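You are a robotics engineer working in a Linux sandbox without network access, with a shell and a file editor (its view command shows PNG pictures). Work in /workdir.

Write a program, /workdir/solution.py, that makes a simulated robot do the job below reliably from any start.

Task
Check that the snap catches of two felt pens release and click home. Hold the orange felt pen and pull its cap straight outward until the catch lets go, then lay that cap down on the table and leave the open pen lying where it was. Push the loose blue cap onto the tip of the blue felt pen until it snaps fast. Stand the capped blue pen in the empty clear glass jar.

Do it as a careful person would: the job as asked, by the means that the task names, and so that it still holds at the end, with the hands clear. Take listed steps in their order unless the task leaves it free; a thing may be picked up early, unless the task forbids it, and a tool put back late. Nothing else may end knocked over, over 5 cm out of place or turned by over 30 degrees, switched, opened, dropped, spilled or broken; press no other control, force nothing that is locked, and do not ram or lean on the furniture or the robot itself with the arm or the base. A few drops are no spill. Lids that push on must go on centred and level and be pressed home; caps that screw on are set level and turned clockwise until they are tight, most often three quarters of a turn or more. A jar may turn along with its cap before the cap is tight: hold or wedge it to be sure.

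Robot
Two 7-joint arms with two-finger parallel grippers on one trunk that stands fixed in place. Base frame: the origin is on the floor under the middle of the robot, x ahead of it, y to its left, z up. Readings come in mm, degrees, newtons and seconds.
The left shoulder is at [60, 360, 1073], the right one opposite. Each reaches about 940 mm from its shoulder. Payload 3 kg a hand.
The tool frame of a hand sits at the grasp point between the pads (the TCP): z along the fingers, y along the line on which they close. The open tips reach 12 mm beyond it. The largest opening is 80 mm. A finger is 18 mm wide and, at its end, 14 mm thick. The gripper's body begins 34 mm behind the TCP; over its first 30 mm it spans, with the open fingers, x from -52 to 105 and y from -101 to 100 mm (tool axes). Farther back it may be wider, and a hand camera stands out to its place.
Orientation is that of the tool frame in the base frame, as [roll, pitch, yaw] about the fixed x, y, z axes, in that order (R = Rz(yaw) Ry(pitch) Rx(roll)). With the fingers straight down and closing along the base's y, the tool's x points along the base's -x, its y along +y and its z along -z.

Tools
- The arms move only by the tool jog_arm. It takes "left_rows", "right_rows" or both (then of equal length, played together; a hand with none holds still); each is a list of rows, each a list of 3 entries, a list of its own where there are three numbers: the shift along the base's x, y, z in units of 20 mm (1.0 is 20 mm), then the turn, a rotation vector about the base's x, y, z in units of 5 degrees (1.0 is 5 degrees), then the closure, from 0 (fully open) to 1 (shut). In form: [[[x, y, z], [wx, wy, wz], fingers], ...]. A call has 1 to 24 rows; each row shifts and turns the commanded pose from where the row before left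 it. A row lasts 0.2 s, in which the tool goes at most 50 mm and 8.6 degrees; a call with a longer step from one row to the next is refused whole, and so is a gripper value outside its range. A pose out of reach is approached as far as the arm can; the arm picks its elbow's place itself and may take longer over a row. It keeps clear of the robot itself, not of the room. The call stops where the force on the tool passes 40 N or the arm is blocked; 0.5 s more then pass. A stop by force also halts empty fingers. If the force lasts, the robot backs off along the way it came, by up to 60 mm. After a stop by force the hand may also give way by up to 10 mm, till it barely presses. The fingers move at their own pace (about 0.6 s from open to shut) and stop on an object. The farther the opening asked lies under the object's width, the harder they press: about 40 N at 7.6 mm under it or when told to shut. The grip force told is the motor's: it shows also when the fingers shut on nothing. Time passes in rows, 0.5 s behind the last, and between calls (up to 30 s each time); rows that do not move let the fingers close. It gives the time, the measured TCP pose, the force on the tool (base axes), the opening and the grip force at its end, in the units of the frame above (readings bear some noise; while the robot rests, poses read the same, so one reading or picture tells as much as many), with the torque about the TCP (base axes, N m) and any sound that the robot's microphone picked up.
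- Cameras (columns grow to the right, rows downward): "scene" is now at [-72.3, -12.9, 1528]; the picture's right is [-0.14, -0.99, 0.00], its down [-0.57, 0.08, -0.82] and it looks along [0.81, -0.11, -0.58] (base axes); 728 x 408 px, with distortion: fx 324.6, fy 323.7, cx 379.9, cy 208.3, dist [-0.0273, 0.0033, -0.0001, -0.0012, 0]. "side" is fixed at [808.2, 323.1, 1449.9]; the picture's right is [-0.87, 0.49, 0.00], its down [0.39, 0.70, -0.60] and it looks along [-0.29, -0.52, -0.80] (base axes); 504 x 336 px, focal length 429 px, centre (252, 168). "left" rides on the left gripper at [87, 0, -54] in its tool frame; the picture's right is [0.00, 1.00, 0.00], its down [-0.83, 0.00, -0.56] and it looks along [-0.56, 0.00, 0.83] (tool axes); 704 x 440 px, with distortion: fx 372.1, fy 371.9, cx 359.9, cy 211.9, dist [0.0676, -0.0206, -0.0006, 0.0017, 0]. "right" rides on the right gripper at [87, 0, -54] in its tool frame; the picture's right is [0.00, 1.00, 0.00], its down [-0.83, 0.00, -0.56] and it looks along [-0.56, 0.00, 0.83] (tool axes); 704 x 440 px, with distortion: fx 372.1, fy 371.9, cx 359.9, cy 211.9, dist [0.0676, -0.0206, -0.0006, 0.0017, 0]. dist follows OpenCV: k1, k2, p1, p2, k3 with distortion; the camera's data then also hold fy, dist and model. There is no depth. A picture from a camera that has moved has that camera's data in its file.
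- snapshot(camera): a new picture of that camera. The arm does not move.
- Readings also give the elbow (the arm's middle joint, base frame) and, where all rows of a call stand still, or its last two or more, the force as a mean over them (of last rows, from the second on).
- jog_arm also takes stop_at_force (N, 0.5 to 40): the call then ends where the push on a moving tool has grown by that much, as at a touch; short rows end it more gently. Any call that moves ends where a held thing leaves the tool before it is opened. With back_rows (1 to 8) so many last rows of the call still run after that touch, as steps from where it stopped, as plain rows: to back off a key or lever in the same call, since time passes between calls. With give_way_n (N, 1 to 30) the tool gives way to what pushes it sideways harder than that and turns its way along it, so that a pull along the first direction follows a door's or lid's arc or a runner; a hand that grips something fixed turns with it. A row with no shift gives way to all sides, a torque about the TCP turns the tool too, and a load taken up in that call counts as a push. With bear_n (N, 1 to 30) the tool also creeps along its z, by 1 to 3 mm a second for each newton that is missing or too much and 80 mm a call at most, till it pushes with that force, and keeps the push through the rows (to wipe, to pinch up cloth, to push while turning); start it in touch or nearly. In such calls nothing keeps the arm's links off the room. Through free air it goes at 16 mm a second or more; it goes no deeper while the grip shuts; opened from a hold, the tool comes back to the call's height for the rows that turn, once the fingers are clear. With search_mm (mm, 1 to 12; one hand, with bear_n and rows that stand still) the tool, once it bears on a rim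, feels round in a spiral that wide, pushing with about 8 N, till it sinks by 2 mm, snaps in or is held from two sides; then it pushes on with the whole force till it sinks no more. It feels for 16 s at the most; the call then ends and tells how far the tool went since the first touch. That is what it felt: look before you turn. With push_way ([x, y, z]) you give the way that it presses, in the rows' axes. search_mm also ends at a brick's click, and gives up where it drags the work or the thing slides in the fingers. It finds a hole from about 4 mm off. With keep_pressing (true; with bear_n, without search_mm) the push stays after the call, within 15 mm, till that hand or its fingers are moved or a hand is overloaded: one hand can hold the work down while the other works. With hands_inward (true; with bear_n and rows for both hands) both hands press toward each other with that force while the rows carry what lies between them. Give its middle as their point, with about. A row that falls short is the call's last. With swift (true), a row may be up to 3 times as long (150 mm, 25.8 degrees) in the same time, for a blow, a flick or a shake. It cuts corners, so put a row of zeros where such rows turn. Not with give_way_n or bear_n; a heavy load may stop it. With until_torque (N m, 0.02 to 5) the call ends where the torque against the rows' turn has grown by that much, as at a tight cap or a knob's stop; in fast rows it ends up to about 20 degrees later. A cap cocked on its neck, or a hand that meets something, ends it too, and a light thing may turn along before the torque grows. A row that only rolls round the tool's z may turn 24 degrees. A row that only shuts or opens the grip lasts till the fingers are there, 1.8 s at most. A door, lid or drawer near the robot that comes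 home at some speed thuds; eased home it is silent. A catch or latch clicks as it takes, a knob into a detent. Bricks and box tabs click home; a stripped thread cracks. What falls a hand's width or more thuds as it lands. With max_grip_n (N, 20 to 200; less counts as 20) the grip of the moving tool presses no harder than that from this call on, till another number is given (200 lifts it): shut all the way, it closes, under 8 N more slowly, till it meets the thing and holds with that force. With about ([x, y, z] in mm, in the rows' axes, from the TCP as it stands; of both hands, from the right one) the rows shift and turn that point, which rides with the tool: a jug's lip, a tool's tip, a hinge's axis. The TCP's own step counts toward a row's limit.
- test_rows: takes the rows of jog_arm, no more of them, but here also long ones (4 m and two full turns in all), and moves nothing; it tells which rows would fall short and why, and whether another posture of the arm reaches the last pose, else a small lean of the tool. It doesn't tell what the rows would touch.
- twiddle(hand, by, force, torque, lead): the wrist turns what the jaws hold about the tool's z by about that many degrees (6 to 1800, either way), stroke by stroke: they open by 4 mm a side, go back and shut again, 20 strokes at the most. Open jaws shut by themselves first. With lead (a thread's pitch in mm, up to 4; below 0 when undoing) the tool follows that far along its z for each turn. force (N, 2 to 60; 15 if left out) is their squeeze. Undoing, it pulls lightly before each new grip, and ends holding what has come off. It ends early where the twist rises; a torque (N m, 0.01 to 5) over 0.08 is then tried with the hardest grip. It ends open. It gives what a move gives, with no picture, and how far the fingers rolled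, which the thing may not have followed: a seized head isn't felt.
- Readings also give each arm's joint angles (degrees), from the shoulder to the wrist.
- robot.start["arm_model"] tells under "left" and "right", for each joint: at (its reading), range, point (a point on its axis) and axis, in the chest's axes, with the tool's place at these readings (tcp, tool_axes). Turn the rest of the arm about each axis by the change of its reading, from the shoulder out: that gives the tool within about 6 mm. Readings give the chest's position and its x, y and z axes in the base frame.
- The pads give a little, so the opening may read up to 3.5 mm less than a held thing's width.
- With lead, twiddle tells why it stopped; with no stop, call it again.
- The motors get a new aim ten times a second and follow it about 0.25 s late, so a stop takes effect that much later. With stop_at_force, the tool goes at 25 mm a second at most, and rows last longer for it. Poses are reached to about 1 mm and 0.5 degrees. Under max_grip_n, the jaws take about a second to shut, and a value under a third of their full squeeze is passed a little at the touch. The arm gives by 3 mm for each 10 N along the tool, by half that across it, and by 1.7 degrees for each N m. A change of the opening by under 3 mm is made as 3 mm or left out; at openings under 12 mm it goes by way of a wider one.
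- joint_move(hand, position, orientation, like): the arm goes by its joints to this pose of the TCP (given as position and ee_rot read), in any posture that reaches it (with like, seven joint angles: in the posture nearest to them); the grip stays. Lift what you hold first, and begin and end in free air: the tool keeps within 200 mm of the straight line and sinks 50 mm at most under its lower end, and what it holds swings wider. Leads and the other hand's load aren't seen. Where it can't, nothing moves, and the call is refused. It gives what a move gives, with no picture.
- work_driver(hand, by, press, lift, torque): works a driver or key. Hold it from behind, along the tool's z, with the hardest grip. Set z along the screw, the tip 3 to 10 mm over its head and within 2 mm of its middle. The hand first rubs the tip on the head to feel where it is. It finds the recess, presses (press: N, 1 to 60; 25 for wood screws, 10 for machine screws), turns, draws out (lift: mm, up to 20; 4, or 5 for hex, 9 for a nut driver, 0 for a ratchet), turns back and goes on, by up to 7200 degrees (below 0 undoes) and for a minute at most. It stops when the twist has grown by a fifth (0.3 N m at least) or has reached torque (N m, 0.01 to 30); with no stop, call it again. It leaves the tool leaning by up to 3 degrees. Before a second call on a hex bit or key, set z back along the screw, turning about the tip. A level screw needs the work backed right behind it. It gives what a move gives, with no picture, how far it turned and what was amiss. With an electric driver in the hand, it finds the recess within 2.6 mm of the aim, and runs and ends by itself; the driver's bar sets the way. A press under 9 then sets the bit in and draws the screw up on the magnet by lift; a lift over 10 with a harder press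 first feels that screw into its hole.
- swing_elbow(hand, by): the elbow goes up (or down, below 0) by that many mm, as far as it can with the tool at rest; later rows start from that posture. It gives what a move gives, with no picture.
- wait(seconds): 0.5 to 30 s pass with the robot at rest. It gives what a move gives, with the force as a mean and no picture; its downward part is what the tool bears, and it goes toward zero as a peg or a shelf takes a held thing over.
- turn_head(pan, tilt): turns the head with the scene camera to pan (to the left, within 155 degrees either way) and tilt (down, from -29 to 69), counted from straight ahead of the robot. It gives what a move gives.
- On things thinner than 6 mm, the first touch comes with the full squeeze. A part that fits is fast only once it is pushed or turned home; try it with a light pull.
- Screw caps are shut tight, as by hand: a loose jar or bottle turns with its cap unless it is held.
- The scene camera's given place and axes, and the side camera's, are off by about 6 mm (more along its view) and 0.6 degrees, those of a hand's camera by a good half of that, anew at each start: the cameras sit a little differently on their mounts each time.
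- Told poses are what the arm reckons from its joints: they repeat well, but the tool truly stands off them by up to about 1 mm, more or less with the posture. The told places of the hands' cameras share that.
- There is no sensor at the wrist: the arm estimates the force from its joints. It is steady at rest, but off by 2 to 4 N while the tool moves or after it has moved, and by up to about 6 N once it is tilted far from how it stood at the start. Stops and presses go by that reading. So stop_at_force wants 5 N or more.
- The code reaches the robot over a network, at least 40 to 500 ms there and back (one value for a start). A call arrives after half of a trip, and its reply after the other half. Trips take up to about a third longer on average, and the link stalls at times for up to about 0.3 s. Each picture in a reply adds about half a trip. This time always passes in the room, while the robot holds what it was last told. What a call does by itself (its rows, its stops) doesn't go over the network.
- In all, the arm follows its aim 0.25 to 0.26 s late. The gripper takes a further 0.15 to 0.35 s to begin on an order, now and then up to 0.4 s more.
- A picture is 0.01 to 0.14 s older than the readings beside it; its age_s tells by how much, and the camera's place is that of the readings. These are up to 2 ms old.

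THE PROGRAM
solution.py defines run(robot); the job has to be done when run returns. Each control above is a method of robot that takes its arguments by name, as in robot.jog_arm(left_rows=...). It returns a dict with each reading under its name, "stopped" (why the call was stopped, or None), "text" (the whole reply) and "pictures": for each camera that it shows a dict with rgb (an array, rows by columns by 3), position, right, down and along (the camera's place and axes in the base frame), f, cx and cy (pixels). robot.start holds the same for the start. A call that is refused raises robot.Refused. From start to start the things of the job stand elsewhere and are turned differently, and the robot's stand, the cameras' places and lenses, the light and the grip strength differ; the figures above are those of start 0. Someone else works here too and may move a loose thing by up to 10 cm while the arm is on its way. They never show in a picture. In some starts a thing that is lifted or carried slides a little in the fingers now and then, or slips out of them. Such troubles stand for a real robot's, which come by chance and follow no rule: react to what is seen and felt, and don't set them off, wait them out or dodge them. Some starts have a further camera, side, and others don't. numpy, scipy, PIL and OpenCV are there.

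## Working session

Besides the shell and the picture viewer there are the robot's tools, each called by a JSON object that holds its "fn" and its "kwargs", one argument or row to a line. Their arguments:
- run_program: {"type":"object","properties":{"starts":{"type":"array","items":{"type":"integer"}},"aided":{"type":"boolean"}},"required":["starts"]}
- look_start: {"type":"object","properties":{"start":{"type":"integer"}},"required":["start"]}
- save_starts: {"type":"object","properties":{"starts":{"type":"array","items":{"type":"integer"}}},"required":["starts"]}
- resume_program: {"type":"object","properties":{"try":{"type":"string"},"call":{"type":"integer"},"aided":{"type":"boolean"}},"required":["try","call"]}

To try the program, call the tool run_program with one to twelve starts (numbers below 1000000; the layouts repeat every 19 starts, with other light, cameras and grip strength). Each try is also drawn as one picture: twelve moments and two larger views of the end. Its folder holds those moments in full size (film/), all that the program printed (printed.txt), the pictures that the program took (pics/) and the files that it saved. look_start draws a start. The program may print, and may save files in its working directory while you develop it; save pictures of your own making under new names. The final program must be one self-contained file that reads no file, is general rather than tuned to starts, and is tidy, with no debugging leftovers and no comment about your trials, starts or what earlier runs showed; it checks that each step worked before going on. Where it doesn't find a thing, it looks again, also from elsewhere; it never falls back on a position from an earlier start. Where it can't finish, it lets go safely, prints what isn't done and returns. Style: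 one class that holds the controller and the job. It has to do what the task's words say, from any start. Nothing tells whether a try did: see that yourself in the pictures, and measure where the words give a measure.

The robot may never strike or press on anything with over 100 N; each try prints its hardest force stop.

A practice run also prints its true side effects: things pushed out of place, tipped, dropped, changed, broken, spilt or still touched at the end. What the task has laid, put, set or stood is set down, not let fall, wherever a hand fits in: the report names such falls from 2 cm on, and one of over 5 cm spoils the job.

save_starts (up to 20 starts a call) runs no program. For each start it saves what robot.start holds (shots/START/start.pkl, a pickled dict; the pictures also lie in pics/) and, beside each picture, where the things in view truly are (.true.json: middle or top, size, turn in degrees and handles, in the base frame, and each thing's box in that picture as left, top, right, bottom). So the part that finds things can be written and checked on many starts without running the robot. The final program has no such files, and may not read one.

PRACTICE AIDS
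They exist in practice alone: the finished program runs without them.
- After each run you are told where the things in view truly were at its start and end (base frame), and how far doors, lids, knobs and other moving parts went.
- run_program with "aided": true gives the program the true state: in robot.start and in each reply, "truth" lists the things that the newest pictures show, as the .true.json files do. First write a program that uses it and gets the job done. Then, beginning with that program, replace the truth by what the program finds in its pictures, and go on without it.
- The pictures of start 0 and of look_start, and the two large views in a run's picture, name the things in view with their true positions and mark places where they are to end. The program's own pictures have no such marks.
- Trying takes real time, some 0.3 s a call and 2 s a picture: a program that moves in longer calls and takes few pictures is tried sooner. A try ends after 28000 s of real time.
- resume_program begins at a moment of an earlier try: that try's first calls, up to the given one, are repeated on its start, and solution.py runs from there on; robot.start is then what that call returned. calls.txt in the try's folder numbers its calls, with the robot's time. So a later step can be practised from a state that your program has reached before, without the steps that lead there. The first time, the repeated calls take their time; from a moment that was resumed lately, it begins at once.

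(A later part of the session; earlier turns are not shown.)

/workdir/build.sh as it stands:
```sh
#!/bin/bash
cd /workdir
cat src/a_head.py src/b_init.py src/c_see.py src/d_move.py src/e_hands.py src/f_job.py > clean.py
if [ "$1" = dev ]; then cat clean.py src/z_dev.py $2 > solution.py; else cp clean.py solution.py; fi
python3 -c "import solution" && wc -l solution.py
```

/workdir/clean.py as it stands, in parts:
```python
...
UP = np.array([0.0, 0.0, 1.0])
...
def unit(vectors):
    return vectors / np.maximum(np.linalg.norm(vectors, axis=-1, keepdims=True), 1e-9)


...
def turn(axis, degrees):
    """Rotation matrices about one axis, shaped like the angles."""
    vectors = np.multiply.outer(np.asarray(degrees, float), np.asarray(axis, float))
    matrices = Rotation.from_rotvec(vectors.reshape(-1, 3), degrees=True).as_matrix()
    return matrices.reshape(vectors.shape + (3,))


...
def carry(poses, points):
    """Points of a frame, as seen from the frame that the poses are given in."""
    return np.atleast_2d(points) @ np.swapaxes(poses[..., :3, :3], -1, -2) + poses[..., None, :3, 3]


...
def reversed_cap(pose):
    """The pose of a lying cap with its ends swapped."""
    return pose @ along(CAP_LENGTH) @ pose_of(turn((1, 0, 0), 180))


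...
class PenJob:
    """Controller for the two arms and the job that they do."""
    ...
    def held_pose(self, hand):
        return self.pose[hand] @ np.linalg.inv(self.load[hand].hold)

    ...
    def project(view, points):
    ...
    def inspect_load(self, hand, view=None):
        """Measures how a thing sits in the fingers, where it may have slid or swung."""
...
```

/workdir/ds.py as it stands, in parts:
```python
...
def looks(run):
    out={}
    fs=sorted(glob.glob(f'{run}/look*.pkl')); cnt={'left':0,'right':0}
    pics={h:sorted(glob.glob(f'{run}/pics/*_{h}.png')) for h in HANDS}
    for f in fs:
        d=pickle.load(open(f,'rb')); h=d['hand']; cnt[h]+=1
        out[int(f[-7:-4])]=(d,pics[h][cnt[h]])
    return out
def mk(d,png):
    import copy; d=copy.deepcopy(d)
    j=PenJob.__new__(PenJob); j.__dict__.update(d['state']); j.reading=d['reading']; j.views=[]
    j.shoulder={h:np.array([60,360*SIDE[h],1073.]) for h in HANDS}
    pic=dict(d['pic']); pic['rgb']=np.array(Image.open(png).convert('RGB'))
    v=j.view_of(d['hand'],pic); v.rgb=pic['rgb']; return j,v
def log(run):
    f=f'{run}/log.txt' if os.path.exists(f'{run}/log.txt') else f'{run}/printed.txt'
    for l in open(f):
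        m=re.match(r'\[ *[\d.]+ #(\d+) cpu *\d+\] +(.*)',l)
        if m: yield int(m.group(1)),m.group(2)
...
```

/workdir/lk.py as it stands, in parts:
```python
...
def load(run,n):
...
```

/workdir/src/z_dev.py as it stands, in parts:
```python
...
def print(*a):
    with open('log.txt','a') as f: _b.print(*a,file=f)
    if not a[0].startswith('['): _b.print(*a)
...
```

View /workdir/m.png

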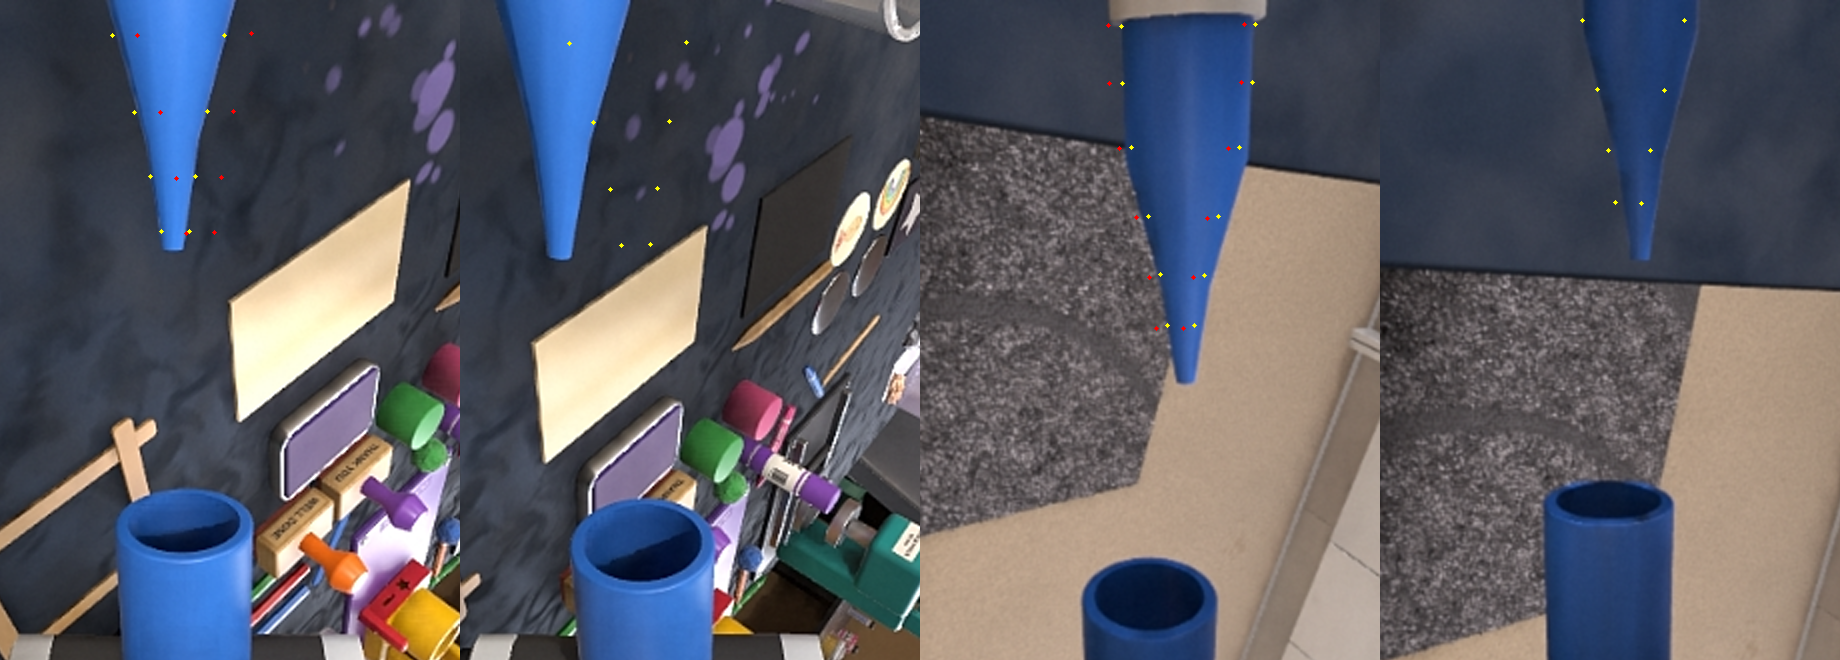

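```bash
cd /workdir; cat > mh.py <<'E'
# in-hand side-held caps: crop of the end that faces the camera
from ds import *
items=[]
for run in sorted(sum((glob.glob(f'runs/{a}') for a in sys.argv[1:]),[])):
    if not glob.glob(run+'/look*.pkl'): continue
    L=None; lg=list(log(run)); seen=set()
    for i,(n,s) in enumerate(lg):
        if s.startswith('inspect') and ' cap ' in s[:28]:
            try:
                L=L or looks(run); d,png=L[n]
            except Exception as e: continue
            h=d['hand']; cap=d['state']['load'][h]
            if cap is None or cap.shape!='cap' or abs(cap.hold[2,2])>0.57: continue
            j,v=mk(d,png); cap=j.load[h]; sup=j.inspect_load(h,v); P=j.held_pose(h)
            mouth=cap.hold[2,0]<0
            E=P if mouth else reversed_cap(P)
            items.append((run[5:],n,cap.colour,mouth,sup,E,v.rgb,{k:getattr(v,k) for k in('pose','size','focus','centre','dist','eye')}))
pickle.dump(items,open('mh.pkl','wb')); print(len(items),sum(i[3] for i in items),sum(i[2]=='blue' for i in items))
E
./build.sh; python3 mh.py '01[4-9]*' '020*' 2>&1 | tail -3; du -sh runs; df -h . | tail -1
```

```text
1515 solution.py
70 45 38
1.8G	runs
/dev/vda        252G  3.6G   78G   5% /
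```

```bash
cd /workdir; cat > mh2.py <<'E'
from ds import *
items=pickle.load(open('mh.pkl','rb')); ims=[]
for run,n,col,mouth,sup,E,rgb,vv in items:
    v=NS(**vv); f=cv2.GaussianBlur(rgb.astype(np.float32),(0,0),.8); level=f[...,0]+f[...,2]+25
    ring = turn(UP, np.arange(0, 360, 15))[..., 0]
    def at(r):
        p=PenJob.project(v,carry(E,r*ring)); return map_coordinates(level,p.T[::-1],order=1)
    rim=np.median(at(6.9)); inner=np.concatenate([at(r) for r in (1.5,3,4.5)])
    st=np.percentile(inner,20)/rim; st2=np.mean(np.abs(inner-rim))/rim
    c=PenJob.project(v,E[:3,3]).round().astype(int); k=2
    im=cv2.resize(rgb,None,fx=k,fy=k,interpolation=cv2.INTER_CUBIC)
    for r in (4.5,6.9):
        for p in PenJob.project(v,carry(E,r*ring[::2])): cv2.circle(im,tuple(np.rint((p+.5)*k-.5).astype(int).tolist()),1,(255,255,0),-1)
    im=cv2.copyMakeBorder(im,150,150,150,150,0)[c[1]*k+75:c[1]*k+225,c[0]*k+70:c[0]*k+230].copy()
    ang=np.degrees(np.arccos(-unit(v.eye-E[:3,3])@E[:3,2]))
    cv2.putText(im,f'{run[1:3]}s{run[9:]}:{n} {"M" if mouth else "c"}',(2,12),0,.45,(255,255,255),1); cv2.putText(im,f'{st:.2f} {st2:.2f} a{ang:.0f}',(2,146),0,.45,(255,255,255),1); ims.append((st,im))
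ims=[i for _,i in sorted(ims,key=lambda e:e[0])]
while len(ims)%10: ims.append(0*ims[0])
Image.fromarray(np.vstack([np.hstack(ims[i:i+10]) for i in range(0,len(ims),10)])).save('m1.png')
E
python3 mh2.py
```

```text
(no output)
```

View /workdir/m1.png

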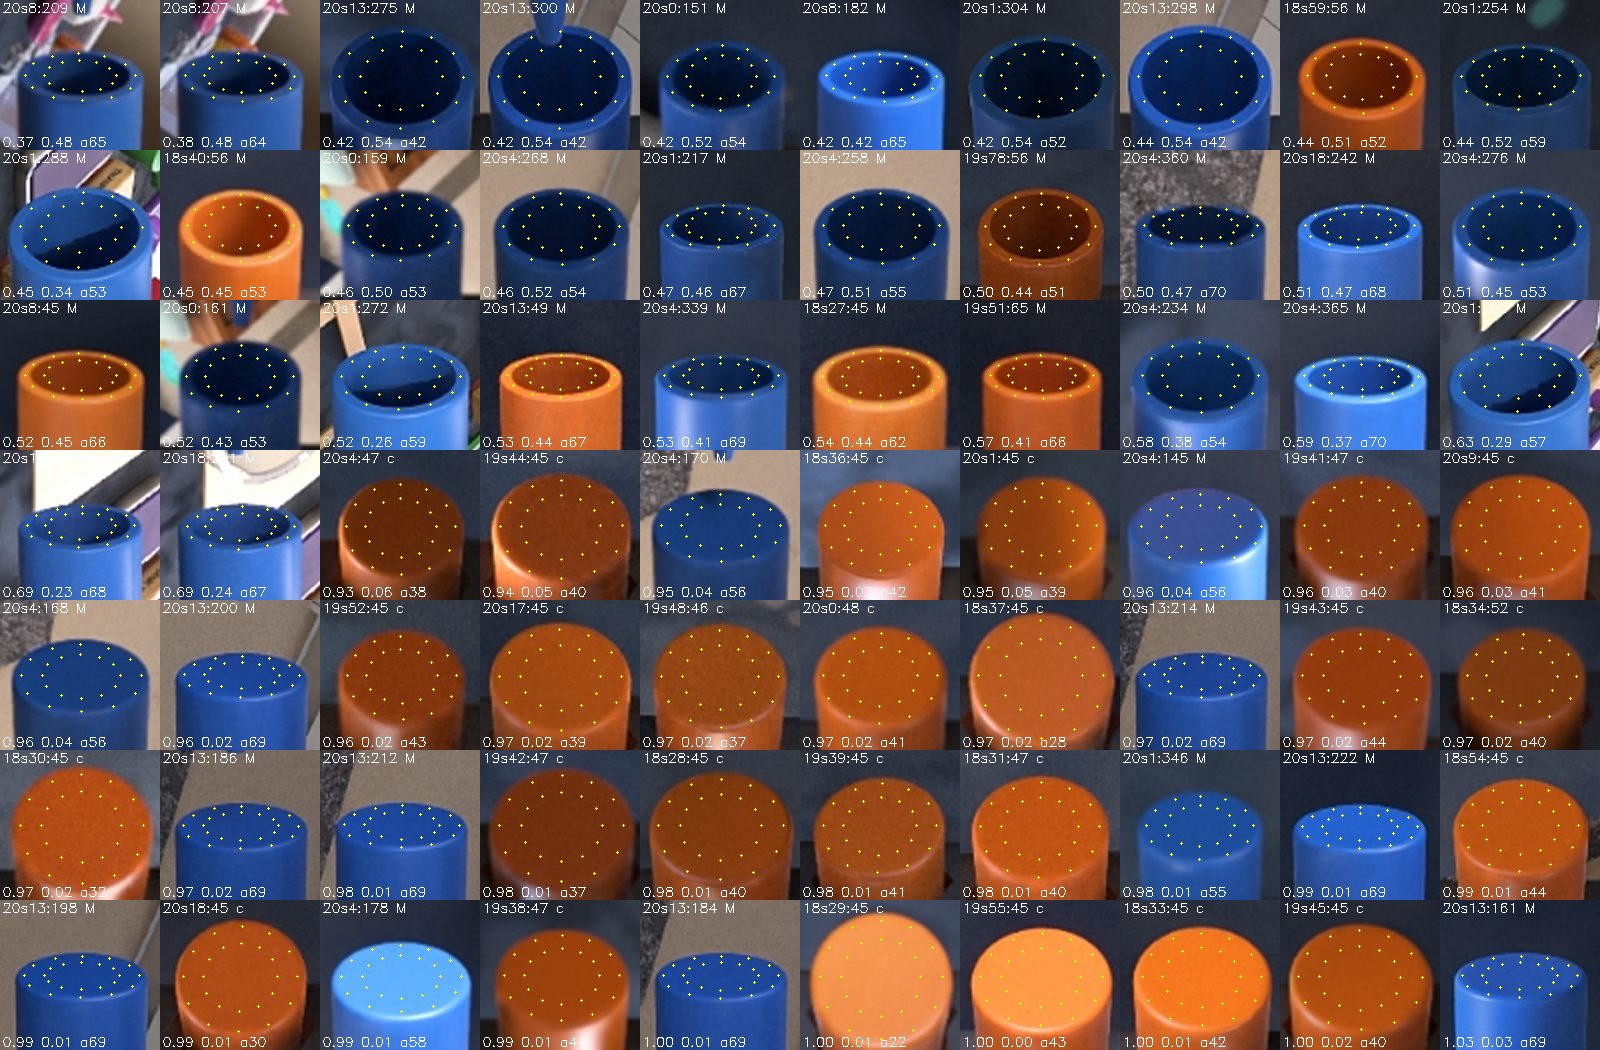

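```bash
cd /workdir; cp -r src src_v5; cat sub.py; cat mock.py; cat mock2.py
```

```text
def sub(f,a,b):
    f='src/'+{'a':'a_head','b':'b_init','c':'c_see','d':'d_move','e':'e_hands','f':'f_job','z':'z_dev'}[f]+'.py' if len(f)==1 else f
    s=open(f).read(); assert s.count(a)==1,(f,a[:80],s.count(a)); open(f,'w').write(s.replace(a,b))
def between(f,a,b,new):
    """replace from the start of a up to (not including) b"""
    f='src/'+{'a':'a_head','b':'b_init','c':'c_see','d':'d_move','e':'e_hands','f':'f_job','z':'z_dev'}[f]+'.py'
    s=open(f).read(); assert s.count(a)==1,(a,s.count(a)); i=s.index(a); k=s.index(b,i+1) if b else len(s)
    open(f,'w').write(s[:i]+new+s[k:])
import sys,pickle,json,glob,time,numpy as np
from types import SimpleNamespace as NS
exec(open('clean.py').read())
np.set_printoptions(suppress=True,linewidth=200)
def truth(s):
    T={}
    for f in glob.glob(f'shots/{s}/pics/*.true.json'):
        for t in json.load(open(f))['things']:
            if t['name']=='felt pen': T['orange pen' if t['centre'][1]>0 else 'blue pen']=np.array(t['centre'])
            if 'top' in t: T['jar']=np.array(t['top'])-[0,0,4]
    T['blue cap']=T['blue pen']+[-16,70,-7]
    return T
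class R:
    class Refused(Exception): pass
    def __init__(s,d):
        s.start=d; s.pose={h:pose_of(Rotation.from_euler('xyz',d[h+'_ee_rot'],degrees=True).as_matrix(),d[h+'_position']) for h in HANDS}
        s.op={h:80. for h in HANDS}; s.t=0; s.calls=0
    def rd(s,stopped=None):
        o={'stopped':stopped,'heard':'pop','clock':s.t,'text':''}
        for h in HANDS:
            o[h+'_position']=s.pose[h][:3,3].copy();o[h+'_ee_rot']=Rotation.from_matrix(s.pose[h][:3,:3]).as_euler('xyz',degrees=True);o[h+'_opening']=s.op[h];o[h+'_contact_force']=[0,0,0]
        return o
    def jog_arm(s,**k):
        s.calls+=1
        for h in HANDS:
            for sh,w,c in k.get(h+'_rows',[]):
                assert np.linalg.norm(sh)*20<=50 and np.linalg.norm(w)*5<=8.6
                s.pose[h]=pose_of(turn(np.array(w)*5,1)@s.pose[h][:3,:3],s.pose[h][:3,3]+np.array(sh)*20); s.op[h]=max(13,80*(1-c)); s.t+=.2
        s.t+=.8
        return s.rd('touch' if k.get('stop_at_force') and np.linalg.norm(sh)*20<1.3 else None)
    def joint_move(s,hand,position,orientation,like):
        s.pose[hand]=pose_of(FINGERS_DOWN,position); return s.rd()
    def test_rows(s,**k):
        h=list(k)[0][:-5]; P=follow(s.pose[h],[np.r_[np.array(a)*20,np.array(b)*5] for a,b,c in k[h+'_rows']])
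        d,b,r=s.job.wrist(h,P)
        return {'text':'every row is in reach' if d.max()<719 and np.abs(r).max()<163 else 'short'}
class M(PenJob):
    def look(s,h): return None
    def find_table(s):
        s.table=720.; s.middle=(s.T['orange pen']+s.T['blue pen'])/2-[0,0,7]
    def search(s,t,wary):
        if t.pose is None: t.pose=s.P[t.name]
        t.found=True; return True
    def confirm(s,h,t): pass
    def inspect_load(s,h,v=None): return 1
    def sight(s,h,v): return s.held_pose(OTHER[h])
    def raise_elbow(s,h): pass
    def regrip(s,*a): s.log.append('PASS'); return super().regrip(*a)
    def check_mouth(s,*a): pass
    def rating(s,*a): return 1
    def likeness(s,*a): return 1,1
    def is_there(s,*a): return True
    def free_spots(s,*a): s.views=[]; p,c=super().free_spots(*a); return p,c-20
    def press_home(s,h,seat): s.move(h,seat@s.load[h].hold); s.sounds='snap'
    def lower(s,h,pose):
        t=s.load[h]; s.move(h,pose@t.hold); t.pose,t.found=pose,True; s.let_go(h)
    def hand_over(s,t,k,g=None):
        s.log.append('HANDOVER'); return super().hand_over(t,k,g)
    def travel(s,h,paths,costs,purpose):
        r=super().travel(h,paths,costs,purpose)
        if 'free' not in purpose:
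            w=s.wrist(h,s.pose[h]); s.log.append(f'{h[0]}:{costs[r]:.0f}')
            if V: print('  ',h,purpose,f'cost {costs[r]:.1f} (min {costs.min():.1f})',s.pose[h][:3,3].round(),'z',s.pose[h][:3,2].round(2),'x',s.pose[h][:3,0].round(2),f'd {w[0]:.0f} bend {w[1]:.0f} q7 {w[2]-45:.0f}')
        return r
V=False
def setup(s,rng=None):
    d=pickle.load(open(f'shots/{s}/start.pkl','rb')); r=R(d); j=M(r); r.job=j; j.T=T=truth(s); j.log=[]
    j.P={n:lying(T[n]-[31.7,0,0],180) if 'pen' in n else pose_of(position=T[n]) for n in T}
    return j
if __name__=='__main__':
    V='v' in sys.argv
    for s in [int(a) for a in sys.argv[1:] if a.isdigit()]:
        j=setup(s); t=time.time(); j.run(); print(s,' '.join(j.log),f'sim {j.robot.t:.0f}s calls {j.robot.calls} cpu {time.time()-t:.0f}s',flush=True)
# random landings of a slipped blue part, idealised pushes
from mock import *
import mock, io, contextlib as cl
class M2(M):
    def search(s,t,wary):
        if t.name in s.P and not t.found: t.pose=s.P[t.name] if t.pose is None or t.name in s.moved else t.pose; s.moved.discard(t.name)
        t.found=True; return True
    def clutter(s,p): return np.zeros(len(p))
    def free_spots(s,*a): return PenJob.free_spots(s,*a)
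    def nudge(s,t):
        s.log.append('NUDGE'); s.nud=t; p=t.pose
        try: return super().nudge(t)
        finally: s.nud=None
    def shift(s,h,d,**k):
        if getattr(s,'nud',None) and k.get('pace')==4:
            t=s.nud; s.P[t.name]=shifted(t.pose,d-unit(d)*10); s.moved.add(t.name); s.log.append(f'{h[0]}{d[:2].round()}')
        return super().shift(h,d,**k)
def scenario(seed):
    rng=np.random.default_rng(seed); s=int(rng.integers(19)); j=setup(s); j.__class__=M2; j.moved=set(); j.find_table()
    T=j.things; op,oc=T['orange pen'],T['orange cap']; op.shape='open'
    for n in ('orange pen','jar','blue pen','blue cap'): j.search(T[n],0)
    j.home=op.pose; P,c=j.free_spots(oc,carry(j.home,-32*UP)[0])
    for i in np.argsort(c+rng.uniform(0,2,len(c))):
        sp=j.spheres(oc,P[i]); o=j.obstacles()
        if (np.linalg.norm(sp[:,None,:2]-o[:,:2],axis=-1)-o[:,3]).min()>50: break
    oc.pose,oc.found,oc.placed,op.placed=P[i],True,True,True
    t=T['blue cap' if rng.random()<.65 else 'blue pen']; t.found=False; o=j.obstacles()
    while True:
        c=j.middle+[rng.uniform(-70,110),rng.uniform(-250,280),7.5]
        p=lying(c,rng.uniform(0,360))@along(-19.5 if t.shape=='cap' else 32.)
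        sp=j.spheres(t,p); g=(np.linalg.norm(sp[:,None,:2]-o[:,:2],axis=-1)-o[:,3]-sp[:,3:]).min()
        if 0<g<LIM and np.linalg.norm(c[:2]-T['jar'].pose[:2,3])>40: break
    t.pose=j.P[t.name]=p; t.found=True
    return j,s,t,g
mock.SETBACKS=6
LIM=float(sys.argv[3]) if len(sys.argv)>3 else 40
if __name__=='__main__':
    mock.V='v' in sys.argv
    for seed in range(int(sys.argv[1]),int(sys.argv[2])):
        j,s,t,g=scenario(seed); c=carry(t.pose,19.5*UP if t.shape=='cap' else -32*UP)[0]; ax=t.pose[:2,2].round(1); t0=time.time(); out=io.StringIO()
        with cl.redirect_stdout(sys.stdout if mock.V else out): j.run()
        L=out.getvalue().strip().split('\n')
        print(seed,'L',s,t.name,c[:2].round(),ax,f'gap {g:.0f}','OK' if 'is done' in L[-1] else 'FAIL',' '.join(j.log[:16]),f'cpu {time.time()-t0:.0f}',list(dict.fromkeys(x[9:] for x in L[:-1]))[:3],flush=True)
```

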